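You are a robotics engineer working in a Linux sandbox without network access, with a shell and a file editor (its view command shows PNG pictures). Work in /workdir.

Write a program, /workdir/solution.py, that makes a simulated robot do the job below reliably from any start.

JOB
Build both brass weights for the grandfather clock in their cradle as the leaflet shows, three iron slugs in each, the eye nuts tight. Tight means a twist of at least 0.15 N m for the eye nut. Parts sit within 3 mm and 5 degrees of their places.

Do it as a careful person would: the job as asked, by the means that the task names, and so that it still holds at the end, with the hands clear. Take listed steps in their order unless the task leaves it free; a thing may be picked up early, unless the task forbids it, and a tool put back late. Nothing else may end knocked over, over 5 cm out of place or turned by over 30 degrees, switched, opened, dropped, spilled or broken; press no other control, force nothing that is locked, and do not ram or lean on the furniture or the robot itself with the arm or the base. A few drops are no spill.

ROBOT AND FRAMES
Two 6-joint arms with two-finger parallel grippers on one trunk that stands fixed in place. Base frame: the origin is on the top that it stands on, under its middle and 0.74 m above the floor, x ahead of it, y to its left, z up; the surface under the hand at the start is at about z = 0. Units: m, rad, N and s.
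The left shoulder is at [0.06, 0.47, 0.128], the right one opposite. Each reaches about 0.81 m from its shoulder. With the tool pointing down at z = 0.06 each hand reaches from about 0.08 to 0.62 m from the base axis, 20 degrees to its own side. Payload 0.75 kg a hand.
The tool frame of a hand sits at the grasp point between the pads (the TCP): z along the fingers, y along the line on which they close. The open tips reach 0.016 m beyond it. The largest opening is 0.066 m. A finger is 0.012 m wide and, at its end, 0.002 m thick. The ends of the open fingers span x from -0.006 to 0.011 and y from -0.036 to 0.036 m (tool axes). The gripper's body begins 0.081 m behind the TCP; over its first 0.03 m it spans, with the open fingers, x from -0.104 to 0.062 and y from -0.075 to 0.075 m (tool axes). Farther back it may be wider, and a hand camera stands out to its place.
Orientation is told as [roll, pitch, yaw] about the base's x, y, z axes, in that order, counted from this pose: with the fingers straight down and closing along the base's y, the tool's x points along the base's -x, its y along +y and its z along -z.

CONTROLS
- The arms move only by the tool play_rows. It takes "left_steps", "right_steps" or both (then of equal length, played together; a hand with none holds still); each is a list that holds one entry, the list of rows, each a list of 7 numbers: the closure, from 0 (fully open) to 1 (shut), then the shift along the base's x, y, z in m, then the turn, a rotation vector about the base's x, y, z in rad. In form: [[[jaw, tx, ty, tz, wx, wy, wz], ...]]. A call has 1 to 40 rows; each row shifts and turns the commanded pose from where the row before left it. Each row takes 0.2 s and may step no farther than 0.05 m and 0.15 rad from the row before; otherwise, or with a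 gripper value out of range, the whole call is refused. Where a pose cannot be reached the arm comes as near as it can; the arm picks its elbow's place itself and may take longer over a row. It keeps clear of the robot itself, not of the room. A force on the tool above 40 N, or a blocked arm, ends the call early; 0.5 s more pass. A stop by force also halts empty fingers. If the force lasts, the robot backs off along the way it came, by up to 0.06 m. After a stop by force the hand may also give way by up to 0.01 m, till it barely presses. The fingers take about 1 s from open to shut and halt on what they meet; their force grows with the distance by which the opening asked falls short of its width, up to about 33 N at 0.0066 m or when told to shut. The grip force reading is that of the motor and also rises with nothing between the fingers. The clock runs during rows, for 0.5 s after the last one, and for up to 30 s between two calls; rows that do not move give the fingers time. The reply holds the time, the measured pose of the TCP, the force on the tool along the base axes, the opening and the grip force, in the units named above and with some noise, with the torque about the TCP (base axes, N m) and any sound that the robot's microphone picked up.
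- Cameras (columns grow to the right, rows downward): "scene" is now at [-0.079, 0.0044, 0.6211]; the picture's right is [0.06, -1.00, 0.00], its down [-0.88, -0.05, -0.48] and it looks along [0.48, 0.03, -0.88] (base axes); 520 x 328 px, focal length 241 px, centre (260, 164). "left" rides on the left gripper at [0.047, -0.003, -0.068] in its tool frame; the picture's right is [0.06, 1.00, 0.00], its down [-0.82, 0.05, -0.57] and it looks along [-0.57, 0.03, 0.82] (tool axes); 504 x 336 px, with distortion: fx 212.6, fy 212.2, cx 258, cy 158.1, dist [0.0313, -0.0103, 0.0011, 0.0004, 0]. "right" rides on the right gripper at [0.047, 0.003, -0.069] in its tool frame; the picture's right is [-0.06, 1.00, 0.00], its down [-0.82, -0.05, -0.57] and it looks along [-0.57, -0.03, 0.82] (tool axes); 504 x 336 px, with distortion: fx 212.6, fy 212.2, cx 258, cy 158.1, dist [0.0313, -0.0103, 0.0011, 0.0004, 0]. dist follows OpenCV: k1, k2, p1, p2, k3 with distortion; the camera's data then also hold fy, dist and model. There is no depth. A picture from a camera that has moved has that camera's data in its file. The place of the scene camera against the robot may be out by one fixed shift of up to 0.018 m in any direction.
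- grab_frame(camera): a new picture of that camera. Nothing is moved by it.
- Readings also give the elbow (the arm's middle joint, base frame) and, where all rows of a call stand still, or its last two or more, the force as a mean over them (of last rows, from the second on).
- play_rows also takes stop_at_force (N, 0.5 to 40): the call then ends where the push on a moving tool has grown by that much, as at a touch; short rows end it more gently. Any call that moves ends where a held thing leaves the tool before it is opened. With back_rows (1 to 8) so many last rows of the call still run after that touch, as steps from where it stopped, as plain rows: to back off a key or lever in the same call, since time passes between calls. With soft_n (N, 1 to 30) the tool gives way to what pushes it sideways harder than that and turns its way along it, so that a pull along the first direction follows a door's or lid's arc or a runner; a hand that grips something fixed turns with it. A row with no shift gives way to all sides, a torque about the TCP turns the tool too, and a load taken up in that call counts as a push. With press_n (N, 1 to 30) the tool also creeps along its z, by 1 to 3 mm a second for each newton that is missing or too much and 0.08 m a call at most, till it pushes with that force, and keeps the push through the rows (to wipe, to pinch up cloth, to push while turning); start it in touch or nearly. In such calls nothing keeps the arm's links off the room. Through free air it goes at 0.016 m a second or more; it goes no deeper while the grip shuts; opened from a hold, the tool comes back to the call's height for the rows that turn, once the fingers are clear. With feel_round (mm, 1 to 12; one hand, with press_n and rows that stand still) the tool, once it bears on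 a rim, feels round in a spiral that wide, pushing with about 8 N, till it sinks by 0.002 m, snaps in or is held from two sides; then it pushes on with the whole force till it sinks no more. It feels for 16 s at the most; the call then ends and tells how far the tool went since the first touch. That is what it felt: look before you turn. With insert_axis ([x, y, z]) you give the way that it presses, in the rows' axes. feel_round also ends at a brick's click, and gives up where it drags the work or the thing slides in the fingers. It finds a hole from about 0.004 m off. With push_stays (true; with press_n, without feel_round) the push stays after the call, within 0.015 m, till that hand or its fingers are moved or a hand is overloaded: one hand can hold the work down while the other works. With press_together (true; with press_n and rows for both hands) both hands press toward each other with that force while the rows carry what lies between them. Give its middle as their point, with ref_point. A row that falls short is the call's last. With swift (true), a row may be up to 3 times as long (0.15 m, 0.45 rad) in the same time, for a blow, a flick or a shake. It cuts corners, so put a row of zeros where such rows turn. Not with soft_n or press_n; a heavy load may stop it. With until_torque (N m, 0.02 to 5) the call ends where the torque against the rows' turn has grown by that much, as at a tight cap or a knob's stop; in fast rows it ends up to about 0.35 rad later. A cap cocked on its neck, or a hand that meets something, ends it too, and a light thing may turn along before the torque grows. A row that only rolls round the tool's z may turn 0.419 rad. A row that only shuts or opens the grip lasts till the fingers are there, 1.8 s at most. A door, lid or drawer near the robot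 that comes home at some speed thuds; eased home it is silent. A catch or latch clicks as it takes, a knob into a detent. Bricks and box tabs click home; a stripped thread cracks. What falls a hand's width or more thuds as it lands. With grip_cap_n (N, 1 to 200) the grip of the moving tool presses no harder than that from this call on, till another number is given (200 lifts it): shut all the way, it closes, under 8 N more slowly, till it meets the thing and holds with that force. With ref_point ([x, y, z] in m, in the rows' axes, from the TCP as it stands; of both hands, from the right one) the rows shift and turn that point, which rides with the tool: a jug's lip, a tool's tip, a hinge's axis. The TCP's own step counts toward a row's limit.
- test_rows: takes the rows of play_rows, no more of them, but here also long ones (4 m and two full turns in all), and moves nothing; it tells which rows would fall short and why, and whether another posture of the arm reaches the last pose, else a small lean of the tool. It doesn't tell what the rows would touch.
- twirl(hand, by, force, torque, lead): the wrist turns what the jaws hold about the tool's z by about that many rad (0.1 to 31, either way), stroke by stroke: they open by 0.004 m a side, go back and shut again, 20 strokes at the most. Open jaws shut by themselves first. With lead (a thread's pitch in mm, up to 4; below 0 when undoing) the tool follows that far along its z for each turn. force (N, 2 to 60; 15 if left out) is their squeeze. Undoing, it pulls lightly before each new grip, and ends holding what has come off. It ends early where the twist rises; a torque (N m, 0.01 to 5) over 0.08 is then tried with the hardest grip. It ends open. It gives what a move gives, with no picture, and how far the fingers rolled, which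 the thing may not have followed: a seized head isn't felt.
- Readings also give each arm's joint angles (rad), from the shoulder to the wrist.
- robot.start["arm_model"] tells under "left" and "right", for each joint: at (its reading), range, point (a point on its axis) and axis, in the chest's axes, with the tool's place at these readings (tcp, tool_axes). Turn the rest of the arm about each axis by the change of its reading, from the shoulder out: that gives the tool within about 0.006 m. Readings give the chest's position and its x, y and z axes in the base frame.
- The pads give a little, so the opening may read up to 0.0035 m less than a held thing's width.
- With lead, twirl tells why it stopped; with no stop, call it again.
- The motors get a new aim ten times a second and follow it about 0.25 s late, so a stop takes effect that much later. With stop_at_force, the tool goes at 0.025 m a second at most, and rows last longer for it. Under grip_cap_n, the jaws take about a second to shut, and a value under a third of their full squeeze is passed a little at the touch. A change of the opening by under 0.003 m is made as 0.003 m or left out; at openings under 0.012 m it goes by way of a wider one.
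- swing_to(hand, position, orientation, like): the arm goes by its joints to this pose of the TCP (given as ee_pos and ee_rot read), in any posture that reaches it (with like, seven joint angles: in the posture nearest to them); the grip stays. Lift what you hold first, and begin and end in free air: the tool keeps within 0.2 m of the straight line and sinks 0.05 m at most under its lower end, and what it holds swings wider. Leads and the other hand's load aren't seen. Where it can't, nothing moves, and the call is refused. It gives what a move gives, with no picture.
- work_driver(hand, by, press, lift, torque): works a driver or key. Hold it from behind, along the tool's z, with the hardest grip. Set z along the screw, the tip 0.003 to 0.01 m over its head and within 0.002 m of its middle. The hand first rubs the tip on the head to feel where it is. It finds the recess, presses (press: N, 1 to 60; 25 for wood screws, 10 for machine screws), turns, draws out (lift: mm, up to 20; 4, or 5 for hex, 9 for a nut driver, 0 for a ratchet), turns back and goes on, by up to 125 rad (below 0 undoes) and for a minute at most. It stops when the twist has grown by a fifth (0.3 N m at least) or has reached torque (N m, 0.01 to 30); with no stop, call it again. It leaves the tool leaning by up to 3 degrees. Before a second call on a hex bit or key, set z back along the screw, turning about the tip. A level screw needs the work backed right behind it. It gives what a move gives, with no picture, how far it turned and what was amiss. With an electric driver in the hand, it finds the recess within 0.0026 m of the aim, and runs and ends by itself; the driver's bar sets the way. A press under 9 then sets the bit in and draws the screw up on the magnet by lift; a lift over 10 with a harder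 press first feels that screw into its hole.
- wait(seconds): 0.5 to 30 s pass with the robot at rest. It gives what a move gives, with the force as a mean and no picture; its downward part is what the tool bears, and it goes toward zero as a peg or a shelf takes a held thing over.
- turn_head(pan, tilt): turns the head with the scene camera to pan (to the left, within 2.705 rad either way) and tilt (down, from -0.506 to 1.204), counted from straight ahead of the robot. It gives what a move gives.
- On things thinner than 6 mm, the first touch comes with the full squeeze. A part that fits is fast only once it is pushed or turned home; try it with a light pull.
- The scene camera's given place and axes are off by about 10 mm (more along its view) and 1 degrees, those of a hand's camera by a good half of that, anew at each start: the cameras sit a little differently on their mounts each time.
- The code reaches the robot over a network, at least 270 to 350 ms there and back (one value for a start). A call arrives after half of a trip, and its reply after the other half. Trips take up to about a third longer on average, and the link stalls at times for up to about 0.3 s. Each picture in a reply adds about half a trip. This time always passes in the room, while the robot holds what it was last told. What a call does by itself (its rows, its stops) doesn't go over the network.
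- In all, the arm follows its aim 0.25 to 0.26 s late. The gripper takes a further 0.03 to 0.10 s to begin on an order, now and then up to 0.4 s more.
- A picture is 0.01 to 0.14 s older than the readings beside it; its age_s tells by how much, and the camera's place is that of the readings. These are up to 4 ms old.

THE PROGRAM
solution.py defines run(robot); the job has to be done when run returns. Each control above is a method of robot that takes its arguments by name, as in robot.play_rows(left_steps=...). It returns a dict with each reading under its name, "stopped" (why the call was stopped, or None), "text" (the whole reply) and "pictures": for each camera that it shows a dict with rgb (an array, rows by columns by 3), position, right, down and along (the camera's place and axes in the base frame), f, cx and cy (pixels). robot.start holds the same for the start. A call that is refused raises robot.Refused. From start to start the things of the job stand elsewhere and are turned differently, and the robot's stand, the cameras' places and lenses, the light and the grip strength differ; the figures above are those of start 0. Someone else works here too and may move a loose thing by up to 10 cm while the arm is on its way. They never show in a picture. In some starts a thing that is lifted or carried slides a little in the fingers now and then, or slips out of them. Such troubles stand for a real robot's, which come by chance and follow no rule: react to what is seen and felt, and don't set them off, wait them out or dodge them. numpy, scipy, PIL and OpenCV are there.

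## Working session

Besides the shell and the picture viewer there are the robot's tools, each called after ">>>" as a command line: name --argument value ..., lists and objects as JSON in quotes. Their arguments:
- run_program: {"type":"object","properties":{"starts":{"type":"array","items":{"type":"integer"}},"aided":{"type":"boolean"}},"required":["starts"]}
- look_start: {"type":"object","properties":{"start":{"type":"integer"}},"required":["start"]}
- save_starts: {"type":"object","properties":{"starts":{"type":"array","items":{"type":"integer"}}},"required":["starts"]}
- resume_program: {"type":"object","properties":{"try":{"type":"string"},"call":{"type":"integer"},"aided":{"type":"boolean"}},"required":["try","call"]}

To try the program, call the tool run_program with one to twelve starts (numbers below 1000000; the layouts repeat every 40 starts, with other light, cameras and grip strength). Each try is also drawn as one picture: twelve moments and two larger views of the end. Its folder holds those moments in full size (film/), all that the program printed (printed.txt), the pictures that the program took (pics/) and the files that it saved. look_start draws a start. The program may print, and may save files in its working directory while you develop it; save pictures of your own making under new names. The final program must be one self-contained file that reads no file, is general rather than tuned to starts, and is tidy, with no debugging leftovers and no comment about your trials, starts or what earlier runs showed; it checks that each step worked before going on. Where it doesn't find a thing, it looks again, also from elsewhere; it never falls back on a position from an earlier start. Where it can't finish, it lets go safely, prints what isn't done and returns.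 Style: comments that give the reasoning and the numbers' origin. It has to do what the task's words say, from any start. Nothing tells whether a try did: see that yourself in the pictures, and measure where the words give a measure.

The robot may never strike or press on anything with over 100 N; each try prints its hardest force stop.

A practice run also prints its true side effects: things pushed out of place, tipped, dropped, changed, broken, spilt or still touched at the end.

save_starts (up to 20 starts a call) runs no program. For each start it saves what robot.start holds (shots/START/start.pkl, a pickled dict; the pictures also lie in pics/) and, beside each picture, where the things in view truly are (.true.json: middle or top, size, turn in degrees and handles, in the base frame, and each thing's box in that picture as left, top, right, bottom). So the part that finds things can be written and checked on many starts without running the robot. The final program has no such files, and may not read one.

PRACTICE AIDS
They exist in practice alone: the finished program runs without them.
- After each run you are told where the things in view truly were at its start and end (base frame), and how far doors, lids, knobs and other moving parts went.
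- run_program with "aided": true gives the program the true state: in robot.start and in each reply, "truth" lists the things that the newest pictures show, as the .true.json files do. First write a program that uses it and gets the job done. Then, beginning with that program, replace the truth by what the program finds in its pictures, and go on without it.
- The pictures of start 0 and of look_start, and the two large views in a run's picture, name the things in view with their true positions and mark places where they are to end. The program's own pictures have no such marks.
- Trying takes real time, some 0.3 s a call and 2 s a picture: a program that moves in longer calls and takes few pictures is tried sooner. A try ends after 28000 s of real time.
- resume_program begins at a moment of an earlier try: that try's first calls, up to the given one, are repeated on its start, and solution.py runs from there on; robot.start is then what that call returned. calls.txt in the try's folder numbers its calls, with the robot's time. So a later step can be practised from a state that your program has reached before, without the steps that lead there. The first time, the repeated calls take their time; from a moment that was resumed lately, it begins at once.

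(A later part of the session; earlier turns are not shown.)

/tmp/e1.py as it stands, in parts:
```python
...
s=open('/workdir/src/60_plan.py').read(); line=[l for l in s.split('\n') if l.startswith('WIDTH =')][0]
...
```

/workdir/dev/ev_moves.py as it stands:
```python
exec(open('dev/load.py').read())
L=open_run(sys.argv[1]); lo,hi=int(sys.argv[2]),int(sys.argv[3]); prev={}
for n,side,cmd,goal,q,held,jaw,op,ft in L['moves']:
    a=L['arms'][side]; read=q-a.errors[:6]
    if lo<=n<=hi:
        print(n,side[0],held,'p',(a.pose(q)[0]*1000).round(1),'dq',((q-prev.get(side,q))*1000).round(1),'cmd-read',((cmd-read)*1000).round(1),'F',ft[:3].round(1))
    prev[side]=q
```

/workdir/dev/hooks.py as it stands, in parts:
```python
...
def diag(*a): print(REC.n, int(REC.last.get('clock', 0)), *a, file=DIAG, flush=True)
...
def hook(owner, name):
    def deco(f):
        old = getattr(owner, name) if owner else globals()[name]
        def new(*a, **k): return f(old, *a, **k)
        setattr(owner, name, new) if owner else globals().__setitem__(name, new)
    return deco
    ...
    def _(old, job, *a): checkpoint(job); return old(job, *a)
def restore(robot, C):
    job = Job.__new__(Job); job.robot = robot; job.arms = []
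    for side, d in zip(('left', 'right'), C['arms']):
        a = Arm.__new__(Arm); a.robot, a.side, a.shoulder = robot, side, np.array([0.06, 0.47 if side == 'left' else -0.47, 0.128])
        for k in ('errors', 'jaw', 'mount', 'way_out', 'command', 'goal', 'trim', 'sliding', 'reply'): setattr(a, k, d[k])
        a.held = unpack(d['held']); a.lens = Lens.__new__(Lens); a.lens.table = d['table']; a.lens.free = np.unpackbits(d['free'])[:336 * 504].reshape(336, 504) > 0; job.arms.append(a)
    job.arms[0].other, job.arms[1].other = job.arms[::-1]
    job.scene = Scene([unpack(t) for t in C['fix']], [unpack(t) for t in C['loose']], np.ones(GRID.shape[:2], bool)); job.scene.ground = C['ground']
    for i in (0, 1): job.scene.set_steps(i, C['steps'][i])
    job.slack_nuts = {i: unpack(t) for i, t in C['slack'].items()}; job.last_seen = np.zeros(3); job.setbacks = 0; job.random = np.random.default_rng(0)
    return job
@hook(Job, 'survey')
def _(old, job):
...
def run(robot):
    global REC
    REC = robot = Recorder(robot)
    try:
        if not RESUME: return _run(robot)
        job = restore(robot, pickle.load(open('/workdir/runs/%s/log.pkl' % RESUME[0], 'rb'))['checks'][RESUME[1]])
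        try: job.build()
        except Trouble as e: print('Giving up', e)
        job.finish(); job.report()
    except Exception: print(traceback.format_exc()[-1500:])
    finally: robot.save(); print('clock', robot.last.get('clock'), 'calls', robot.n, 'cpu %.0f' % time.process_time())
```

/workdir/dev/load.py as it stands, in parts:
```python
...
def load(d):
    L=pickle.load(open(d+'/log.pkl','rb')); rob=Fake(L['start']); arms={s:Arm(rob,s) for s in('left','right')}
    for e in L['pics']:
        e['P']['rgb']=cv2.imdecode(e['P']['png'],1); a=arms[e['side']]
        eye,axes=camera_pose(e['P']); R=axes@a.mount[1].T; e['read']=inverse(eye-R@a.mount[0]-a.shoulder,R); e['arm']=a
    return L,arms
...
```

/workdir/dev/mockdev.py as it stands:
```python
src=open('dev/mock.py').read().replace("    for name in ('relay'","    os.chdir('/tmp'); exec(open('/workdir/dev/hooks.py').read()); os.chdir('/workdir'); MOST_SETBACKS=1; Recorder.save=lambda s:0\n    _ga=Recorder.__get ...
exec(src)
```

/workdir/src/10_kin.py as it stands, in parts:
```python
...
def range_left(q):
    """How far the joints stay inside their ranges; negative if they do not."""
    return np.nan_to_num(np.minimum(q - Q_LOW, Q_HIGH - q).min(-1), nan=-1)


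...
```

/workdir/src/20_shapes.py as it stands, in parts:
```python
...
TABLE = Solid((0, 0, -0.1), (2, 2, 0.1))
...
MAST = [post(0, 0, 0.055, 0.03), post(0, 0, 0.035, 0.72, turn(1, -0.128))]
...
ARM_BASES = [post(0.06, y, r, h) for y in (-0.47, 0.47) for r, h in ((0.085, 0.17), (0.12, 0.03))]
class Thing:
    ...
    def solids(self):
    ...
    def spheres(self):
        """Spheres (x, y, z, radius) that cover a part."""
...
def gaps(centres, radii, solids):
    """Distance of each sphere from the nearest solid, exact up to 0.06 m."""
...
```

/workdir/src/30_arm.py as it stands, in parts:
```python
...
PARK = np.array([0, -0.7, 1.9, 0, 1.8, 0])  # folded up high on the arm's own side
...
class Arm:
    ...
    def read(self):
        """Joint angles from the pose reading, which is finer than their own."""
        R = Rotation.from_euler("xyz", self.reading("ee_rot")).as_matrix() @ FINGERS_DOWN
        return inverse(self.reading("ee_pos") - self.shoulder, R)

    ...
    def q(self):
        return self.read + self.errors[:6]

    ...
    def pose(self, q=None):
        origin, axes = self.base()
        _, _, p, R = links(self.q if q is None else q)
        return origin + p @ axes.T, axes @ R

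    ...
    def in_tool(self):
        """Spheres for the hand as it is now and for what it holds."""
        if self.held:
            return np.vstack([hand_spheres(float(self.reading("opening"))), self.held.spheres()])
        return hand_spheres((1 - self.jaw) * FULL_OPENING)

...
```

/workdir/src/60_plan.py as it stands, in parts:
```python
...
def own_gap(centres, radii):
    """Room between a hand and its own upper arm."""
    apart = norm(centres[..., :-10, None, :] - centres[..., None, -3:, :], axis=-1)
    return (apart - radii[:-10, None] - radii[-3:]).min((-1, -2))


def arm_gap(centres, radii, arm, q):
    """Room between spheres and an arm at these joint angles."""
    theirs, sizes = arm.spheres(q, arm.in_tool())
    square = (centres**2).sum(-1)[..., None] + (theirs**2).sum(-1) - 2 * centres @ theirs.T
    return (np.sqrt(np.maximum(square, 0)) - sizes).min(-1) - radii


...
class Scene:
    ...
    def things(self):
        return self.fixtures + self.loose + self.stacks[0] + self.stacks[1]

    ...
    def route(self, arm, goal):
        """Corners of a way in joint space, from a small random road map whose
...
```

>>> run_program --starts '[81,90,83,87]' --aided true

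```text
start 81: the program ran to its end; ended at 1183 s after 625 calls; force stops 0; side effects: none; picture: runs/029_start81/film.png
truly, at the start (base frame, m): weight spindle middle [0.113, 0.282, 0.087], turned -173.0 degrees; iron slug middle [0.26, 0.359, 0.021], turned 173.0 degrees; iron slug middle [0.548, 0.296, 0.021], turned 95.0 degrees; iron slug middle [0.293, 0.22, 0.021], turned 61.0 degrees; brass shell middle [0.131, -0.276, 0.069], turned 102.0 degrees; brass top middle [0.217, -0.16, 0.008], turned 166.0 degrees; weight spindle middle [0.451, -0.149, 0.087], turned -50.0 degrees; iron slug middle [0.249, 0.068, 0.021], turned 176.0 degrees; iron slug middle [0.196, 0.169, 0.021], turned 31.0 degrees; iron slug middle [0.439, 0.031, 0.021], turned 26.0 degrees; brass shell middle [0.528, -0.335, 0.069], turned 134.0 degrees; brass top middle [0.237, -0.377, 0.008], turned 104.0 degrees; eye nut middle [0.364, -0.284, 0.006], turned 112.0 degrees; eye nut middle [0.129, -0.177, 0.006], turned 19.0 degrees; parts board middle [0.44, 0.21, 0.009], turned -90.0 degrees; leaflet middle [0.619, -0.057, 0.133], turned -90.0 degrees
truly, at the end (base frame, m): weight spindle middle [0.33, -0.01, 0.097], turned 0.0 degrees; iron slug middle [0.331, -0.01, 0.138], turned 21.0 degrees; brass shell middle [0.331, -0.01, 0.098], turned -65.0 degrees; brass top middle [0.213, -0.079, 0.008], turned -100.0 degrees; weight spindle middle [0.33, -0.13, 0.097], turned 0.0 degrees; iron slug middle [0.331, -0.13, 0.138], turned 39.0 degrees; brass shell middle [0.331, -0.13, 0.098], turned 165.0 degrees; brass top middle [0.237, -0.377, 0.008], turned 104.0 degrees; eye nut middle [0.364, -0.284, 0.006], turned 112.0 degrees; eye nut middle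 [0.129, -0.177, 0.006], turned 19.0 degrees; parts board middle [0.44, 0.21, 0.009], turned -90.0 degrees
Trying again, as the top stuck 5 mm above its place.
Trying again, as the top stuck 5 mm above its place.
Trying again, as the top stuck 5 mm above its place.
Trying again, as the top stuck 7 mm above its place.
Trying again, as the top stuck 5 mm above its place.
Giving up, as the top stuck 5 mm above its place.
Weight 1: not done: top, nut.
Weight 2: not done: top, nut.
clock 1182.9 calls 625 cpu 59

start 90: the program ran to its end; ended at 969 s after 483 calls; force stops 0; side effects: cw shell0 is still touched; picture: runs/029_start90/film.png
truly, at the start (base frame, m): weight spindle middle [0.572, 0.21, 0.087], turned -130.0 degrees; iron slug middle [0.332, 0.19, 0.021], turned -43.0 degrees; iron slug middle [0.207, 0.136, 0.021], turned -157.0 degrees; iron slug middle [0.028, 0.2, 0.021], turned 26.0 degrees; brass shell middle [0.418, -0.116, 0.069], turned 126.0 degrees; brass top middle [0.266, -0.284, 0.008], turned 137.0 degrees; weight spindle middle [0.446, 0.035, 0.087], turned 160.0 degrees; iron slug middle [0.294, 0.395, 0.021], turned 34.0 degrees; iron slug middle [0.151, 0.001, 0.021], turned 47.0 degrees; iron slug middle [0.15, 0.298, 0.021], turned -158.0 degrees; brass shell middle [0.451, -0.442, 0.069], turned -38.0 degrees; brass top middle [0.118, -0.219, 0.008], turned 39.0 degrees; eye nut middle [0.223, -0.199, 0.006], turned -94.0 degrees; eye nut middle [0.267, -0.135, 0.006], turned 157.0 degrees; parts board middle [0.44, 0.21, 0.009], turned -90.0 degrees; leaflet middle [0.612, -0.175, 0.133], turned -92.0 degrees
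truly, at the end (base frame, m): weight spindle middle [0.33, -0.01, 0.097], turned -90.0 degrees; iron slug middle [0.331, -0.01, 0.096], turned 168.0 degrees; iron slug middle [0.33, -0.011, 0.054], turned -76.0 degrees; brass shell middle [0.416, -0.119, 0.115], turned 126.0 degrees; brass top middle [0.266, -0.284, 0.008], turned 137.0 degrees; weight spindle middle [0.33, -0.13, 0.097], turned 180.0 degrees; iron slug middle [0.331, -0.131, 0.138], turned -115.0 degrees; iron slug middle [0.331, -0.011, 0.138], turned -40.0 degrees; brass shell middle [0.33, -0.131, 0.098], turned -7.0 degrees; brass top middle [0.118, -0.219, 0.008], turned 39.0 degrees; eye nut middle [0.223, -0.199, 0.006], turned -94.0 degrees; eye nut middle [0.267, -0.135, 0.006], turned 157.0 degrees; leaflet middle [0.612, -0.175, 0.133], turned -92.0 degrees; parts board middle [0.44, 0.21, 0.009], turned -90.0 degrees
Trying again, as the spindle stuck 5 mm above its place.
Trying again, as the right arm finds no free way.
Trying again, as the right arm finds no free way.
Trying again, as the right arm finds no free way.
Trying again, as the right arm finds no free way.
Trying again, as the right arm finds no free way.
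Trying again, as the right arm finds no free way.
Trying again, as the right arm finds no free way.
Trying again, as the right arm finds no free way.
Trying again, as the right arm finds no free way.
Giving up, as the right arm finds no free way.
The right arm stays where it is, as the right arm finds no free way.
Weight 1: not done: top, nut.
Weight 2: not done: shell, top, nut.
clock 968.8 calls 483 cpu 76

start 83: the program ran to its end; ended at 1020 s after 481 calls; force stops 0; side effects: none; picture: runs/029_start83/film.png
truly, at the start (base frame, m): weight spindle middle [0.309, 0.103, 0.087], turned 8.0 degrees; iron slug middle [-0.122, 0.244, 0.021], turned 85.0 degrees; iron slug middle [0.126, 0.226, 0.021], turned -82.0 degrees; iron slug middle [0.13, 0.329, 0.021], turned -17.0 degrees; brass shell middle [-0.066, -0.146, 0.069], turned 156.0 degrees; brass top middle [0.101, -0.26, 0.008], turned -44.0 degrees; weight spindle middle [0.43, 0.322, 0.087], turned 160.0 degrees; iron slug middle [0.32, 0.47, 0.021], turned -6.0 degrees; iron slug middle [0.309, -0.015, 0.021], turned -49.0 degrees; iron slug middle [0.049, 0.12, 0.021], turned -5.0 degrees; brass shell middle [0.09, -0.068, 0.069], turned -178.0 degrees; brass top middle [0.264, -0.139, 0.008], turned 33.0 degrees; eye nut middle [0.012, -0.201, 0.006], turned 77.0 degrees; eye nut middle [0.191, -0.335, 0.006], turned -76.0 degrees; parts board middle [0.29, 0.31, 0.009], turned -90.0 degrees; leaflet middle [0.47, -0.068, 0.133], turned -87.0 degrees
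truly, at the end (base frame, m): weight spindle middle [0.18, -0.03, 0.097], turned 90.0 degrees; iron slug middle [0.179, 0.09, 0.096], turned 171.0 degrees; iron slug middle [0.18, -0.031, 0.138], turned 74.0 degrees; brass shell middle [-0.066, -0.146, 0.069], turned 156.0 degrees; brass top middle [0.101, -0.26, 0.008], turned -44.0 degrees; weight spindle middle [0.18, 0.09, 0.097], turned -90.0 degrees; iron slug middle [0.179, 0.09, 0.054], turned -40.0 degrees; iron slug middle [0.179, 0.091, 0.138], turned -55.0 degrees; brass shell middle [0.18, -0.03, 0.098], turned 166.0 degrees; brass top middle [0.264, -0.139, 0.008], turned 33.0 degrees; eye nut middle [0.012, -0.201, 0.006], turned 77.0 degrees; eye nut middle [0.191, -0.335, 0.006], turned -76.0 degrees
Trying again, as a slug is not where it was.
Trying again, as a shell cannot be reached after all.
Trying again, as the left arm finds no free way.
Trying again, as the left arm finds no free way.
Trying again, as the left arm finds no free way.
Trying again, as the left arm finds no free way.
Giving up, as the left arm finds no free way.
The left arm stays where it is, as the left arm finds no free way.
Weight 1: not done: top, nut.
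Weight 2: not done: shell, top, nut.
clock 1019.6 calls 481 cpu 56

start 87: the program ran to its end; ended at 1580 s after 842 calls; force stops 9, the hardest at 46 N; side effects: none; picture: runs/029_start87/film.png
truly, at the start (base frame, m): weight spindle middle [0.487, 0.02, 0.087], turned 122.0 degrees; iron slug middle [0.239, -0.073, 0.021], turned 6.0 degrees; iron slug middle [0.165, 0.202, 0.021], turned 125.0 degrees; iron slug middle [0.23, -0.166, 0.021], turned -45.0 degrees; brass shell middle [0.518, -0.286, 0.069], turned 163.0 degrees; brass top middle [0.305, -0.265, 0.008], turned 101.0 degrees; weight spindle middle [0.488, -0.157, 0.087], turned 82.0 degrees; iron slug middle [0.378, 0.135, 0.021], turned -93.0 degrees; iron slug middle [0.25, 0.155, 0.021], turned -49.0 degrees; iron slug middle [0.27, 0.269, 0.021], turned 54.0 degrees; brass shell middle [0.403, -0.46, 0.069], turned 52.0 degrees; brass top middle [0.12, -0.23, 0.008], turned 51.0 degrees; eye nut middle [0.086, -0.333, 0.006], turned 30.0 degrees; eye nut middle [0.31, -0.427, 0.006], turned -14.0 degrees; parts board middle [0.49, 0.16, 0.009], turned -90.0 degrees; leaflet middle [0.679, -0.12, 0.133], turned -90.0 degrees
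truly, at the end (base frame, m): weight spindle middle [0.38, -0.06, 0.097], turned 90.0 degrees; brass shell middle [0.38, -0.18, 0.098], turned 177.0 degrees; brass top middle [0.38, -0.059, 0.169], turned 145.0 degrees; weight spindle middle [0.38, -0.18, 0.097], turned 176.0 degrees; brass shell middle [0.38, -0.06, 0.098], turned -166.0 degrees; brass top middle [0.38, -0.18, 0.168], turned 87.0 degrees; eye nut middle [0.075, -0.331, 0.006], turned 27.0 degrees; eye nut middle [0.38, -0.18, 0.197], turned 17.0 degrees
Trying again, as the right arm was stopped: stopped in row 5 (right hand): the force on the tool passed its limit at 40 N (the readings are from after the stop); the commanded pose is now the measured one.
Trying again, as the right arm was stopped: stopped in row 5 (right hand): the force on the tool passed its limit at 40 N (the readings are from after the stop); the commanded pose is now the measured one.
Trying again, as the top stuck 3 mm above its place.
Trying again, as the right arm was stopped: stopped in row 2 (right hand): the force on the tool passed its limit at 40 N (the readings are from after the stop); the commanded pose is now the measured one.
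Trying again, as the right arm was stopped: stopped in row 2 (right hand): the force on the tool passed its limit at 43 N (the readings are from after the stop); the commanded pose is now the measured one.
Trying again, as a nut is not where it was.
Nut 1 took 0.34 N m.
Trying again, as the right arm was stopped: stopped in row 2 (right hand): the force on the tool passed its limit at 45 N (the readings are from after the stop); the commanded pose is now the measured one.
Trying again, as the right arm was stopped: stopped in row 2 (right hand): the force on the tool passed its limit at 46 N (the readings are from after the stop); the commanded pose is now the measured one.
Trying again, as the right arm was stopped: stopped in row 2 (right hand): the force on the tool passed its limit at 45 N (the readings are from after the stop); the commanded pose is now the measured one.
Trying again, as the right arm was stopped: stopped in row 2 (right hand): the force on the tool passed its limit at 45 N (the readings are from after the stop); the commanded pose is now the measured one.
Trying again, as the right arm was stopped: stopped in row 2 (right hand): the force on the tool passed its limit at 45 N (the readings are from after the stop); the commanded pose is now the measured one.
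Giving up, as the right arm was stopped: stopped in row 2 (right hand): the force on the tool passed its limit at 45 N (the readings are from after the stop); the commanded pose is now the measured one.
Weight 1: done.
Weight 2: not done: nut.
clock 1580.3 calls 842 cpu 63
```

```bash
cd /workdir; cat > dev/tail.sh <<'E'
#!/bin/bash
# tail.sh run from to
awk -v a=$2 -v b=${3:-99999} '$1>=a && $1<=b' runs/$1/diag.txt | grep -v "in hand moved\|RECOVER" | sed 's/calls [0-9]* .* \([^ ]* [^ ]* [^ ]* [^ ]* [^ ]* [^ ]*\)$/... \1/; s/(the readings.*//; s/  */ /g' | cut -c1-${W:-170}
E
chmod +x dev/tail.sh; dev/tail.sh 029_start81 470 545; echo; dev/tail.sh 029_start87 530 830 | grep -v "^[0-9]* [0-9]* roll -" | head -90
```

```text
478 917 lower right left 0.9 err [-1.0, 0.6, 0.9] ... 3.3:-1.1,0.6/5 1.4:-1.1,0.5/6 1.3:-0.7,0.9/8 1.1:-0.8,0.8/9 1.1:-0.8,0.8/11 0.9:-0.7,1.0/12
478 917 release shell finger tilt 57 open 0.0554 q [ 1.33 0.38 1.64 -1.16 0.99 1.79]
482 922 in_place shell [330.7, -10.1, 28.4] sup 65 0.92 pics [94, 95] err [-1.0, 0.6, -0.6] tilt 0.8/0 yaw 159.9/-65.0
482 922 CHECKPOINT [5, 5]
482 922 PICK right top[215.2, -160.5, 0.0] 
485 932 locate top [215.6, -161.5, 0.0] sup 44 0.82 pics [96] err [-1.4, -1.5, -0.5] tilt 0.0/0 yaw -13.8/166.0
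487 939 locate top [214.6, -159.6, 0.0] sup 52 0.73 pics [97] err [-2.4, 0.4, -0.5] tilt 0.0/0 yaw -13.8/166.0
493 947 lower right left -1.3 err [-1.5, -1.3, -1.3] calls 4 13.1:-0.8,0.1/2 5.7:0.1,-0.4/2 2.6:-0.6,-0.1/2 -1.3:-1.5,-1.3/0
495 951 PUT_ON right 0
518 986 lower right left 4.9 err [-0.5, -1.2, 5.3] ... 5.1:-0.5,0.0/4 5.0:-0.4,0.1/6 5.0:-0.5,-0.1/9 4.9:-0.2,-0.1/11 4.8:-0.1,-0.1/13 4.9:0.3,0.2/16
518 986 TROUBLE the top stuck 5 mm above its place
519 987 CHECKPOINT [5, 5]
519 987 PUT_ON right 0
541 1026 lower right left 5.1 err [-0.3, -0.2, 4.8] ... 5.2:-0.5,0.2/6 5.4:-0.6,-0.0/9 5.3:-0.6,-0.2/11 5.2:-0.5,-0.1/14 5.1:-0.4,-0.0/16 5.1:-0.2,0.1/18
541 1026 TROUBLE the top stuck 5 mm above its place
542 1027 CHECKPOINT [5, 5]
542 1027 PUT_ON right 0

537 1002 lower right left 3.4 err [-0.4, 0.0, 2.7] ... 3.3:0.7,0.2/4 3.5:0.6,0.1/7 3.5:0.5,0.0/9 3.4:0.2,-0.3/12 3.5:0.4,0.0/14 3.4:0.4,0.1/17
537 1002 TROUBLE the top stuck 3 mm above its place
538 1004 CHECKPOINT [5, 5]
538 1004 PUT_ON right 0
559 1040 lower right left 0.8 err [-0.8, -0.3, 0.9] ... 2.7:0.1,0.8/3 1.1:0.0,0.7/4 1.0:0.0,0.7/6 0.8:0.1,0.4/7 0.9:-0.7,-0.2/8 0.8:-0.6,-0.2/10
559 1040 release top finger tilt 1 open 0.0558 q [0.72 0.22 1.44 0. 1.46 0.38]
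563 1043 in_place top [380.0, -183.5, 162.8] sup 94 0.83 pics [102, 103] err [0.0, -3.4, 1.3] tilt 0.4/0 yaw 19.5/91.0
563 1043 CHECKPOINT [6, 5]
563 1043 PICK right top[304.5, -268.6, 0.0] 
566 1053 locate top [304.5, -268.6, 0.0] sup 59 0.84 pics [104] err [-0.5, -3.6, -0.5] tilt 0.0/0 yaw 16.4/101.0
568 1056 locate top [303.4, -268.1, 0.0] sup 76 0.84 pics [105] err [-1.6, -3.1, -0.5] tilt 0.0/0 yaw 16.4/101.0
574 1065 lower right left -0.5 err [-1.0, 0.4, -0.5] calls 5 13.6:-0.9,-0.6/-1 6.3:-0.2,0.8/-0 4.7:-0.7,0.9/1 1.0:-0.5,1.0/-0 -0.5:-1.0,0.4/-0
576 1068 PUT_ON right 1
596 1101 lower right left 0.4 err [0.0, -0.2, 0.4] ... 20.7:1.3,-1.0/5 17.7:0.2,-0.4/4 7.9:-0.3,-0.3/7 5.5:-0.0,0.1/8 2.0:-0.2,-0.3/7 0.4:0.0,-0.2/8
596 1101 release top finger tilt 17 open 0.0561 q [0.9 0.33 1.31 0. 1.21 0.03]
600 1104 in_place top [381.0, -62.7, 162.1] sup 87 0.86 pics [108, 109] err [1.2, -3.5, 0.6] tilt 2.0/0 yaw 59.6/145.0
600 1104 CHECKPOINT [6, 6]
600 1104 PICK right nut[312.3, -410.4, 11.3] 
603 1116 locate nut [313.2, -411.2, 11.3] sup 28 0.85 pics [110] err [-3.2, -3.6, 0.6] tilt 103.0/103 yaw 71.7/-14.0
614 1138 STOP stopped in row 2 (right hand): the force on the tool passed its limit at 40 N 
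615 1139 TROUBLE the right arm was stopped: stopped in row 2 (right hand): the force on the tool passed its limit at 40 N 
616 1141 CHECKPOINT [6, 6]
616 1141 PICK right nut[313.2, -411.2, 11.3] 
618 1144 locate nut [312.9, -409.9, 11.3] sup 36 0.88 pics [112] err [-2.4, -2.6, 0.6] tilt 103.0/103 yaw 74.8/-14.0
629 1159 STOP stopped in row 2 (right hand): the force on the tool passed its limit at 43 N 
630 1160 TROUBLE the right arm was stopped: stopped in row 2 (right hand): the force on the tool passed its limit at 43 N 
631 1162 CHECKPOINT [6, 6]
631 1162 PICK right nut[312.9, -409.9, 11.3] 
633 1166 locate nut [314.5, -407.0, 11.3] sup 18 0.46 pics [114] err [-3.3, 1.2, 0.6] tilt 103.0/103 yaw 67.4/-14.0
633 1166 TROUBLE a nut is not where it was
634 1168 SEARCH
640 1184 CHECKPOINT [6, 6]
640 1184 PICK right nut[313.4, -410.1, 11.3] 
642 1188 locate nut [313.5, -410.7, 11.3] sup 30 0.85 pics [118] err [-2.8, -3.1, 0.6] tilt 103.0/103 yaw 72.0/-14.0
644 1196 locate nut [312.3, -409.3, 11.3] sup 44 0.89 pics [119] err [-2.2, -2.2, 0.6] tilt 103.0/103 yaw 77.3/-14.0
653 1209 lower right left 1.3 err [0.2, -0.1, 1.3] calls 7 14.8:2.1,-1.3/1 4.3:0.4,-0.5/1 1.5:-0.3,0.1/0 1.4:-0.1,0.1/2 1.3:0.2,-0.0/4 1.3:0.2,-0.1/6
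655 1211 PUT_ON right 0
669 1241 lower right left -0.7 err [0.0, -0.5, -0.7] calls 5 8.7:0.4,-0.2/1 5.9:0.8,-0.0/0 3.2:0.6,-0.5/0 0.6:0.3,-0.8/0 -0.7:0.0,-0.5/-0
669 1241 release nut finger tilt 76 open 0.0198 q [ 1.2 0.38 1.68 -1.23 1.67 -1.07]
674 1246 in_place nut [380.6, -184.3, 179.3] sup 44 0.79 pics [123, 124] err [0.7, -4.1, -2.8] tilt 0.5/0 yaw -34.0/56.0
674 1246 CHECKPOINT [7, 6]
674 1246 TIGHTEN 0
688 1273 lower right left -1.8 err [0.1, -0.6, -1.8] ... 5.9:0.8,-0.0/-0 4.7:-1.3,-1.8/1 4.7:-0.6,-1.1/4 3.3:0.4,0.8/5 1.5:0.5,0.2/6 -1.8:0.1,-0.6/4
696 1285 roll 2.16 q6 1.89 twist 0.09 open 0.0023 [1.5, -0.9, -0.1]
704 1299 roll 3.14 q6 1.88 twist 0.13 open 0.0040 [-1.0, 0.7, -0.9]
710 1310 roll 3.14 q6 1.90 twist 0.08 open 0.0036 [-0.8, -0.1, -1.3]
716 1321 roll 3.14 q6 1.88 twist 0.13 open 0.0040 [-0.6, 0.4, -0.1]
722 1333 roll 3.14 q6 1.89 twist 0.13 open 0.0040 [-0.1, 0.2, 0.3]
730 1347 roll 3.14 q6 1.89 twist 0.08 open 0.0040 [-1.4, 0.1, -0.7]
739 1363 roll 3.14 q6 1.89 twist 0.10 open 0.0040 [0.4, 0.5, 0.3]
745 1374 roll 3.14 q6 1.88 twist 0.11 open 0.0040 [-1.1, 0.4, -0.2]
753 1388 roll 3.14 q6 1.89 twist 0.13 open 0.0040 [-0.6, 0.1, -0.2]
759 1399 roll 3.14 q6 1.88 twist 0.12 open 0.0040 [0.4, 0.4, -0.4]
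765 1410 roll 3.14 q6 1.88 twist 0.15 open 0.0043 [-0.7, 1.4, -0.5]
771 1422 roll 3.14 q6 1.88 twist 0.10 open 0.0043 [-0.3, 0.3, -0.8]
777 1433 STOP stopped in row 6 (right hand): the torque grew by the amount asked; the commanded pose is now the measured one
778 1434 roll 3.14 q6 0.52 twist 0.23 open 0.0046 [0.0, 0.0, 0.0]
779 1435 roll 0.12 q6 0.63 twist 0.42 open 0.0059 [0.1, -0.2, -0.2]
781 1439 CHECKPOINT [7, 6]
781 1439 RELAY nut[75.3, -315.0, 11.3]
781 1439 DRAG nut[75.3, -315.0, 11.3]
783 1447 locate nut [75.4, -315.8, 11.3] sup 36 0.88 pics [125] err [-1.5, -1.1, 0.6] tilt 103.0/103 yaw 116.3/30.0
791 1463 STOP stopped in row 2 (right hand): the force on the tool passed its limit at 45 N 
792 1464 TROUBLE the right arm was stopped: stopped in row 2 (right hand): the force on the tool passed its limit at 45 N 
792 1464 TROUBLE the right arm was stopped: stopped in row 2 (right hand): the force on the tool passed its limit at 45 N 
793 1466 CHECKPOINT [7, 6]
793 1466 RELAY nut[75.4, -315.8, 11.3]
793 1466 DRAG nut[75.4, -315.8, 11.3]
795 1474 locate nut [72.3, -315.6, 11.3] sup 28 0.84 pics [126] err [-0.3, -1.1, 0.6] tilt 103.0/103 yaw 120.8/29.0
803 1491 STOP stopped in row 2 (right hand): the force on the tool passed its limit at 46 N 
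804 1493 TROUBLE the right arm was stopped: stopped in row 2 (right hand): the force on the tool passed its limit at 46 N 
804 1493 TROUBLE the right arm was stopped: stopped in row 2 (right hand): the force on the tool passed its limit at 46 N 
805 1494 CHECKPOINT [7, 6]
805 1494 RELAY nut[72.3, -315.6, 11.3]
805 1494 DRAG nut[72.3, -315.6, 11.3]
807 1502 locate nut [71.1, -313.9, 11.3] sup 36 0.88 pics [127] err [-2.2, -0.4, 0.6] tilt 103.0/103 yaw 115.2/29.0
815 1519 STOP stopped in row 2 (right hand): the force on the tool passed its limit at 45 N 
816 1520 TROUBLE the right arm was stopped: stopped in row 2 (right hand): the force on the tool passed its limit at 45 N 
816 1520 TROUBLE the right arm was stopped: stopped in row 2 (right hand): the force on the tool passed its limit at 45 N 
817 1522 CHECKPOINT [7, 6]
817 1522 RELAY nut[71.1, -313.9, 11.3]
817 1522 DRAG nut[71.1, -313.9, 11.3]
819 1528 locate nut [69.8, -313.8, 11.3] sup 33 0.87 pics [128] err [-1.1, -0.0, 0.6] tilt 103.0/103 yaw 116.3/28.0
827 1545 STOP stopped in row 2 (right hand): the force on the tool passed its limit at 45 N 
828 1546 TROUBLE the right arm was stopped: stopped in row 2 (right hand): the force on the tool passed its limit at 45 N 
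828 1546 TROUBLE the right arm was stopped: stopped in row 2 (right hand): the force on the tool passed its limit at 45 N 
829 1548 CHECKPOINT [7, 6]
829 1548 RELAY nut[69.8, -313.8, 11.3]
829 1548 DRAG nut[69.8, -313.8, 11.3]
```

```bash
cd /workdir; OMP_NUM_THREADS=1 python dev/ev_moves.py 029_start87 604 616 | awk '{$1=$1};1' | cut -c1-190;  OMP_NUM_THREADS=1 python dev/ev_moves.py 029_start87 784 792 | awk '{$1=$1};1'| cut -c1-190; grep -B3 "STOP.*40 N" runs/029_start87/diag.txt | head -9 | cut -c1-150; dev/tail.sh 029_start83 440 | head -22; dev/tail.sh 029_start90 455 | head -14
```

```text
605 r None p [ 308.9 -423.2 57.8] dq [ -841.9 -402.4 719.9 1155.8 -571. -5056.8] cmd-read [-15.4 4.6 -0.4 5.7 7.9 -20.7] F [1.6 0.1 2.7]
607 r None p [ 308.2 -424.2 56.4] dq [ -6.5 7.6 0.5 0.4 2.7 -15.4] cmd-read [-8.9 -3. -0.9 5.2 5.2 -5.3] F [0.3 0.1 1.7]
608 r None p [ 308.9 -424.3 52.7] dq [ -4.1 15.3 6.1 18.4 -9.9 -26.9] cmd-read [-9.5 2.2 -1.7 1.6 3. -7.1] F [1.1 0.3 3.6]
609 r None p [ 308.1 -424.6 33.9] dq [ -2.7 71.9 17.2 46. -45.1 -88.9] cmd-read [-6.4 5.4 -1.6 3. -3.6 -7.9] F [1.4 0. 2.7]
610 r None p [ 308. -426.2 20.3] dq [ -0.4 48.9 8.5 28.9 -39.2 -50. ] cmd-read [ -2.9 1.9 -3. 4.8 4.5 -10.5] F [ 1.5 -0.6 2.8]
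611 r None p [ 308.9 -426.3 19.8] dq [ -2.9 5.6 0.9 11.8 -0.4 -18.6] cmd-read [ 3.3 8.7 -3.2 4.2 0. -10.2] F [-1.8 -4.5 9.5]
612 r None p [ 309.2 -426.5 19.6] dq [ -6. 5.4 1. 9.1 4.6 -13.8] cmd-read [ 14.9 13.8 -3.8 0.3 -10. -5.2] F [-7.7 -9. 21.5]
613 r None p [ 309.2 -426.5 19.5] dq [ 0. 0.4 0.1 0.3 -0.2 -0.5] cmd-read [ 24.7 21. -4.3 0. -18.1 -5.6] F [-10.7 -13.3 27.5]
615 r None p [ 309.2 -426.7 19.7] dq [-1. 1.1 -2.5 -3.7 3.1 6.2] cmd-read [ 0.4 -0.5 0.1 -0. 0. 0.6] F [0.6 0. 4.7]
616 r None p [ 306. -425.8 55.5] dq [ -1.2 -144.9 -22.9 -103.5 95.6 175.8] cmd-read [ -0.3 -12.7 -17.6 4.6 5.4 3.8] F [-0.2 0. -4.3]
784 r None p [ 88.8 -334.6 84.8] dq [ 564.7 -111.5 81.4 -271.6 56.9 2768.5] cmd-read [ 8.1 -11.7 -2.7 -1.3 6.6 9.4] F [ 2.2 4.4 -0.8]
785 r None p [ 88.8 -334.9 84.7] dq [ 2.1 0.4 0.6 -1.3 0.4 6.3] cmd-read [ 6. -12.1 -3.3 0. 6.3 3.1] F [ 1.9 3.3 -0.8]
786 r None p [ 89.1 -332.5 41.4] dq [ 1.5 128.4 51.1 0. -180.1 -0.8] cmd-read [ 6.9 -1.3 3.8 1.9 -3.9 6.2] F [0.5 1.3 2.8]
787 r None p [ 88.5 -333. 39.9] dq [ 0.4 3.1 3.8 2.4 -6.7 -0.6] cmd-read [ 7.3 -3.6 4.9 0.9 -3.3 9. ] F [0.6 1.1 3. ]
788 r None p [ 88.4 -333.7 22.6] dq [ 1.8 55.2 18.7 -1.3 -73.6 4.6] cmd-read [ 6.1 2.9 6.5 1.6 -11.7 7.6] F [1.8 2.1 9.4]
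789 r None p [ 88.4 -333.8 22.6] dq [-0.1 -0.3 0.3 -0. -0.1 -0.1] cmd-read [ 5.3 11.1 8.7 1.9 -22.6 7.8] F [ 3.6 3.7 19.2]
790 r None p [ 88.3 -333.8 22.5] dq [ 0.4 0.3 0.2 0.2 -0.5 0.2] cmd-read [ 4.1 18.9 10.8 2. -33.2 7.7] F [ 2.4 2.2 31.3]
792 r None p [ 89.3 -334.1 22.1] dq [-3.4 2.5 -0.3 -3. -0.4 -0. ] cmd-read [ 0.4 -2.7 0.3 -0.7 0.4 0.5] F [-0.3 -0.2 1.7]
374 722    locate slug [379.8, 130.7, 0.0] sup 81 0.89 pics [79] err [1.8, -4.3, -0.0] tilt 0.0/0 yaw 21.2/-93.0
383 734    lower right left 0.0 err [-0.1, 0.2, 0.0] calls 4 15.0:-1.9,-0.1/-1 6.0:-2.2,0.8/0 0.9:-2.0,0.1/-3 0.0:-0.1,0.2/-2
385 738 PUT_ON right 0
386 740 STOP stopped in row 5 (right hand): the force on the tool passed its limit at 40 N (the readings are from after the stop); the commanded pose 
--
387 741 RECOVER
388 742 CHECKPOINT [3, 4]
388 742 PUT_ON right 0
389 744 STOP stopped in row 5 (right hand): the force on the tool passed its limit at 40 N (the readings are from after the stop); the commanded pose 
442 947 locate shell [92.9, -69.3, 0.0] sup 126 0.95 pics [90] err [2.9, -1.3, -0.0] tilt 0.0/0 yaw -23.7/-178.0
444 952 locate shell [92.6, -68.9, 0.0] sup 56 0.84 pics [91] err [2.6, -0.9, -0.0] tilt 0.0/0 yaw -23.7/-178.0
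450 961 lower right left -0.2 err [-0.6, -0.3, -0.2] calls 5 22.6:-1.0,2.6/-1 5.4:-0.6,0.8/-0 3.1:-0.6,0.1/0 0.8:-0.3,0.3/0 -0.2:-0.6,-0.3/1
452 964 PUT_ON right 0
474 1003 lower right left 0.3 err [0.2, 0.2, 0.3] ... 66.3:1.3,-0.2/1 44.3:0.1,-0.6/-1 24.0:-0.5,-0.6/-1 4.3:-0.0,0.1/-2 2.4:-0.1,-0.0/-1 0.3:0.2,0.2/-1
474 1003 release shell finger tilt 31 open 0.0555 q [ 1.28 0.05 1.9 0.09 0.66 -0.19]
478 1007 in_place shell [181.9, -29.4, 29.4] sup 69 0.92 pics [94, 95] err [1.6, 1.0, 0.4] tilt 0.4/0 yaw -39.7/166.0
478 1007 CHECKPOINT [5, 4]
478 1007 PICK left shell[-63.2, -146.9, 0.0] 
481 1019 locate shell [-63.6, -145.9, 0.0] sup 101 0.94 pics [96] err [2.4, 0.1, -0.0] tilt 0.0/0 yaw -21.9/156.0
481 1019 TROUBLE a shell cannot be reached after all
481 1019 CHECKPOINT [5, 4]
481 1019 PICK right shell[-63.6, -145.9, 0.0] 
481 1019 TROUBLE the left arm finds no free way
481 1019 CHECKPOINT [5, 4]
481 1019 PICK right shell[-63.6, -145.9, 0.0] 
481 1019 TROUBLE the left arm finds no free way
481 1019 CHECKPOINT [5, 4]
481 1019 PICK right shell[-63.6, -145.9, 0.0] 
481 1019 TROUBLE the left arm finds no free way
481 1019 CHECKPOINT [5, 4]
481 1019 PICK right shell[-63.6, -145.9, 0.0] 
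465 935 lower right left 0.5 err [-0.4, -0.4, 0.5] ... 0.9:-0.1,-0.2/1 0.7:0.1,0.8/2 0.7:0.4,1.2/4 0.6:0.3,1.0/5 0.5:-0.1,0.8/6 0.5:-0.2,-0.3/7
465 935 release shell finger tilt 32 open 0.0554 q [ 0.9 -0.02 1.97 -0. 0.64 0.02]
469 940 in_place shell [332.9, -126.8, 29.5] sup 85 0.93 pics [91, 92] err [2.8, 4.4, 0.5] tilt 0.2/0 yaw 30.4/-7.0
469 940 CHECKPOINT [5, 4]
469 940 RELAY shell[421.5, -112.9, 0.0]
469 940 PICK right shell[421.5, -112.9, 0.0] 
472 950 locate shell [421.1, -113.3, 0.0] sup 124 0.96 pics [93] err [3.1, 2.7, -0.0] tilt 0.0/0 yaw 14.8/126.0
474 955 locate shell [421.0, -112.9, 0.0] sup 27 0.27 pics [94] err [3.0, 3.1, -0.0] tilt 0.0/0 yaw 14.8/126.0
481 965 lower right left -2.6 err [-2.4, -1.1, -2.6] calls 5 19.4:-0.0,0.2/0 5.9:-1.0,-0.3/1 4.7:-0.2,0.4/2 1.3:-0.4,0.2/1 -2.6:-2.4,-1.1/-1
483 968 SET_ASIDE right
483 968 TROUBLE the right arm finds no free way
483 968 TROUBLE the right arm finds no free way
483 968 CHECKPOINT [5, 4]
483 968 PUT_ON right 1
```

```bash
cd /workdir; OMP_NUM_THREADS=1 python dev/ev_moves.py 029_start87 383 393 | awk '{$1=$1};1' | cut -c1-190; cat >> dev/load.py <<'E'
def job_at(d,call):
    src=open('/workdir/dev/hooks.py').read(); exec(src[src.index('def restore'):src.index("@hook(Job, 'survey')")],globals())
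    L=pickle.load(open('/workdir/runs/'+d+'/log.pkl','rb')); return restore(None,L['checks'][call])
def room_report(job,arm,q):
    c,r=arm.spheres(q,arm.in_tool()); s=job.scene
    for name,sol in [(t.kind,t.solids()) for t in s.things()]+[('mast',MAST),('bases',ARM_BASES),('table',[TABLE])]:
        g=gaps(c,r,sol)
        if g.min()<0.03: print('   ',name,round(g.min(),4),'sphere',g.argmin())
    print('    other',arm_gap(c,r,arm.other,arm.other.q).min().round(3),'own',own_gap(c,r).round(3),'range',range_left(q).round(2),q.round(2))
E
cat > /tmp/a.py <<'E'
exec(open('dev/load.py').read())
for d,n,i in (('029_start83',481,0),('029_start90',483,1)):
    job=job_at(d,n); a=job.arms[i]; print(d,a.pose()[0],a.pose()[1][:,2]); room_report(job,a,a.q); print(job.scene.route(a,PARK))
    for t in job.scene.things(): print(t.kind,t.p.round(3),end='; ')
    print()
E
OMP_NUM_THREADS=1 python /tmp/a.py
```

```text
383 r None p [378.9 129.8 27.5] dq [ 0.5 3.8 -0.5 -24.3 -6.3 24.8] cmd-read [ -0.7 1.2 -24.4 1.1 -0.7 1.3] F [-0.4 -0.1 1.6]
384 r None p [379.8 130.1 26.7] dq [ -1.3 0.9 4.5 -5.7 -12.3 8.2] cmd-read [ 0.6 0.3 -28.9 6.8 11.6 -7. ] F [-2. -2.9 2.3]
385 r slug p [378.2 126.8 39.7] dq [ -0. -9.9 -50.6 53.9 108.8 -60.1] cmd-read [ 0.2 -104.1 -41.5 1.9 -8.3 -9.8] F [ 8.8 17.5 -17.7]
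387 r slug p [393.4 97.3 27.2] dq [-40.5 0.5 -2.8 38.3 113.8 -50.8] cmd-read [-2.4 -1. -2.3 -1.3 -1.5 0.3] F [-2.3 -4.5 6.1]
388 r slug p [392.1 92.3 40.9] dq [ -0.6 -14.4 -32.9 14.1 84. -19.5] cmd-read [ 0.1 -95.6 -42.4 6.4 2.1 -14.9] F [ 8.1 15.3 -15.2]
390 r slug p [387.1 74.7 29.5] dq [-0.1 3.4 4.5 -6.7 92.4 27.9] cmd-read [ 0.3 -2.5 -1.9 -1.8 1.9 2.7] F [-1.3 -1.7 4.9]
391 r slug p [386.4 73.6 68.8] dq [ 0.2 -42.1 -55.6 14.5 98.8 -22.4] cmd-read [ -0.7 -60.3 -29.8 -1.2 -5.7 -8.3] F [ 0.2 -0.1 -9.4]
393 r slug p [ 378.2 -182.2 235.3] dq [ -59.3 -463.9 334.3 -476.2 766.1 1494.9] cmd-read [ -6.9 -11.6 -11.2 -22. 8.4 7.4] F [-1.1 0.7 -2.5]
029_start83 [-0.1464 -0.0387  0.174 ] [ 0.3679 -0.4375 -0.8205]
    other 0.358 own 0.237 range 0.44 [-2.16  0.55  1.07  0.6   1.37 -1.36]
None
cradle [0.182 0.03  0.   ]; board [0.293 0.31  0.   ]; leaflet [ 0.472 -0.07   0.   ]; shell [-0.064 -0.146  0.   ]; top [ 0.267 -0.14   0.   ]; top [ 0.103 -0.261  0.   ]; nut [-0.005 -0.197  0.011]; nut [ 0.215 -0.33   0.011]; stack 5 [ 0.182 -0.03   0.   ]; stack 4 [0.182 0.09  0.   ]; 
029_start90 [ 0.4196 -0.1149  0.1608] [-0.2263  0.1377 -0.9643]
    cradle 0.0252 sphere 41
    leaflet 0.0292 sphere 28
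    stack 5 0.0285 sphere 13
    table 0.0274 sphere 41
    other 0.474 own 0.202 range 0.37 [ 0.68  0.61  0.92  0.25  1.7  -1.83]
None
cradle [ 0.333 -0.068 -0.   ]; board [0.442 0.213 0.   ]; leaflet [ 0.62  -0.174  0.   ]; top [ 0.271 -0.282  0.   ]; top [ 0.122 -0.219  0.   ]; nut [ 0.263 -0.153  0.011]; nut [ 0.248 -0.2    0.011]; stack 5 [ 0.334 -0.128 -0.   ]; stack 4 [ 0.333 -0.008 -0.   ]; 
```

```bash
cd /workdir; cat dev/mock.py | cut -c1-220 | head -100
```

```text
# kinematic mock with painted pictures, for logic tests only
exec(open('dev/load.py').read())
sys.path.insert(0,'.'); from tools_truth import things as tt
import os,traceback
def layout(s):
    T=[true_thing(t) for t in tt(s)]
    for d in glob.glob('runs/0[2-9][6-9]_start*')+glob.glob('runs/0[3-9]*_start*'):
        if int(d.split('start')[1])%40==s and os.path.exists(d+'/log.pkl') and sum(t.kind in WEIGHT for t in T)<14:
            U=[true_thing(t) for t in truths(pickle.load(open(d+'/log.pkl','rb'))['pics'][:24])]
            if len(U)>len(T): T=U
    b=[t for t in T if t.kind=='board']
    if not b: return None
    c=b[0].p-[.11,.28,0]; c=np.r_[np.round((c[0]-.03)/.05)*.05+.03,np.round((c[1]-.03)/.05)*.05+.03,0]
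    lf=[t for t in T if t.kind=='leaflet'] or [Thing('leaflet',c+[.29,0,0])]
    return [Thing('cradle',c),b[0],lf[0]],[t for t in T if t.kind in WEIGHT]
COL={'brass':(200,160,50),'iron':(60,62,64),'steel':(200,200,205),'wood':(125,90,66),'hole':(25,18,12),'paper':(230,230,230)}
class Mock:
    class Refused(Exception): pass
    def __init__(s,n):
        s.fix,s.parts=layout(n); s.sh={'left':np.array([.06,.47,.128]),'right':np.array([.06,-.47,.128])}
        s.pose={'left':(np.array([.31,.17,.25]),attitude(0.,0.)),'right':(np.array([.33,-.11,.22]),attitude(0.,0.))}
        s.op={'left':.066,'right':.066}; s.held={'left':None,'right':None}; s.clock=0; s.n=0; s.tq=0.12; s.turns={}; s.worst=(1,None)
        ax=np.array([[0,1,0],[-.82,0,-.57],[-.57,0,.82]]).T; u,_,v=np.linalg.svd(ax); s.mount=(np.array([.047,0,-.0685]),u@v)
        s.start=s.reply(); s.start['pictures']={k:s.pic(k) for k in s.pose}
    def reply(s,stop=None):
        r={'stopped':stop,'clock':s.clock}
        for k,(p,R) in s.pose.items():
            r[k+'_ee_pos']=p.copy(); r[k+'_ee_rot']=Rotation.from_matrix(R@FINGERS_DOWN).as_euler('xyz'); r[k+'_opening']=s.op[k]; r[k+'_joint angles']=np.zeros(7); r[k+'_wrist_torque']=[0,0,s.tq]
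        return r
    def swing_to(s,**k): return s.reply()
    def pic(s,k):
        p,R=s.pose[k]; eye=p+R@s.mount[0]; A=R@s.mount[1]; m=np.zeros((336*2,504*2,3),np.uint8)
        u,v=np.meshgrid((np.arange(0,1008,4)+1.5-.5)/2,(np.arange(0,672,4)+1.5-.5)/2); d=np.dstack([(u-258)/212.6,(v-158)/212.6,u*0+1])@A.T
        g=eye-d*(eye[2]/np.minimum(d[...,2:],-1e-6)); c=s.fix[0].p
        tab=(g[...,0]>-.2)&(g[...,0]<c[0]+.45)&(np.abs(g[...,1])<.7)
        m[:]=np.kron(np.where(tab[...,None],np.uint8([101,125,101]),np.uint8([190,180,170])),np.ones((4,4,1),np.uint8))
        P=[(mat,C) for t in s.fix+s.parts for mat,C in t.pieces()]
        def key(x):
            mat,C=x; c=C.mean(0); return -(round(norm((c-eye)[:2])/.03)*1.0)+{'wood':-100,'hole':-99,'steel':0.0,'iron':.1}.get(mat,.2 if c[2]>.04 else -.05)+c[2]*.1
        for mat,C in sorted(P,key=key):
            L=(C-eye)@A
            if L[:,2].max()<.02: continue
            uv=L[:,:2]/np.maximum(L[:,2:],.005)*212.6+[258,158]
            cv2.fillConvexPoly(m,np.int32(np.clip(cv2.convexHull(np.float32(uv))*2+.5,-2e4,2e4)*16),COL[mat],cv2.LINE_8,4)
        m=cv2.GaussianBlur(cv2.resize(m,(504,336),interpolation=cv2.INTER_AREA),(0,0),.6); m[250:,:130]=20; m[250:,380:]=20
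        return dict(rgb=m,position=eye,right=A[:,0],down=A[:,1],along=A[:,2],f=212.6,fy=212.6,cx=258,cy=158)
    def grab_frame(s,camera): s.clock+=.6; s.n+=1; return {'pictures':{camera:s.pic(camera)}}
    def play_rows(s,**kw):
        k='left' if 'left_steps' in kw else 'right'; rows=kw[k+'_steps'][0]; s.clock+=.9+.2*len(rows); s.n+=1
        assert 1<=len(rows)<=40
        for r in rows:
            r=np.array(r); assert np.isfinite(r).all() and norm(r[1:4])<=.05 and 0<=r[0]<=1,r
            p,R=s.pose[k]; assert norm(r[4:])<=.15 or (norm(r[4:])<.419 and abs(unit(r[4:])@R[:,2])>.999),r
            want=(1-r[0])*.066; h=s.held[k]
            if h and want>s.op[k]: s.held[k]=h=None; s.tq=.12
            if not h and want<s.op[k]:
                s.op[k]=want
                for t in s.parts:
                    tip=p+.005*R[:,2]; a=np.clip((tip-t.p)@t.R[:,2],0,t.height); ring=t.kind=='nut' and t.p[2]>.1 and a>.03; w=.004 if ring else WIDTH[t.kind]
                    if t.kind=='nut' and want>0 and want<.002 and norm(t.along(RING_MIDDLE)[:2]-p[:2])<.06: s.dragged=t
                    elif norm(t.along(a)-tip)<.012 and want<w and (t.p[2]<.05 or t.kind=='nut'): s.held[k]=h=(t,t.seen_from(p,R),ring); s.op[k]=w; break
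            if not h: s.op[k]=want
            p2,R2=p+r[1:4],from_rotvec(r[4:])@R; s.pose[k]=p2,R2
            if getattr(s,'dragged',None) and want<.002 and p[2]<.02 and norm(r[1:3])>.003:
                t=resting('nut',(p2+.016*R2[:,2])*[1,1,0],rad(103),.033,bearing(r[1:4])+.15); s.dragged.p,s.dragged.R=t.p,t.R
            if h and not h[2]: t=h[1].carried_by(p2,R2); h[0].p,h[0].R=t.p,t.R
            if h and h[2]:
                a=r[4:]@R[:,2]; s.turns[h[0]]=n=s.turns.get(h[0],0)+a; s.tq=.12+max(0,n-37.7)*.42; h[0].p[2]=.182-min(n,37.7)/6283
                if s.tq>.32 and 'until_torque' in kw: return s.reply('torque')
            H=hand_spheres(s.op[k]); g=gaps(p2+H[:,:3]@R2.T,H[:,3],solids_of([t for t in s.fix+s.parts if norm(t.middle-p2)>.1 and norm(t.middle-p2)<.4])+[TABLE])[FINGER_SPHERES:].min()
            if g<s.worst[0]: s.worst=(round(g,4),s.n)
        return s.reply()
if __name__=='__main__':
    UNCARRIED=0; FRICTION=FRICTION*0
    for k in WEIGHT: WEIGHT[k]=0
    if os.environ.get('FAST'):
        def survey(self):
            for a in self.arms:
                a.swing([PARK]); a.lens=Lens([self.robot.pic(a.side)]); a.lens.free[:]=True; a.lens.free[245:,:135]=False; a.lens.free[245:,375:]=False
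            c=self.robot.fix[0].p; g=GRID
            self.scene=Scene([t.copy() for t in self.robot.fix],[t.copy() for t in self.robot.parts],(g[...,0]>-.2)&(g[...,0]<c[0]+.45)&(np.abs(g[...,1])<.7))
        Job.survey=survey
    for name in ('relay','drag','search','set_aside'):
        def wrapf(f,name=name):
            def g(self,*a):
                r=f(self,*a); print(' ',name,getattr(a[0],'kind','') if a else '',r,end=';'); return r
            return g
        setattr(Job,name,wrapf(getattr(Job,name)))
    for n in map(int,sys.argv[1:]):
        if layout(n) is None or len(layout(n)[1])<14: print(n,'incomplete'); continue
        t0=time.time(); m=Mock(n); print('layout',n,end=' ')
        try: run(m)
        except Exception: traceback.print_exc()
        off=max(min(norm((t.p-m.fix[0].p-[0,y,0])[:2]) for y in(-.06,.06)) for t in m.parts)
        print('  clock',int(m.clock),'calls',m.n,'cpu',int(time.time()-t0),'off %.4f'%off,'worst',m.worst,flush=True)
```

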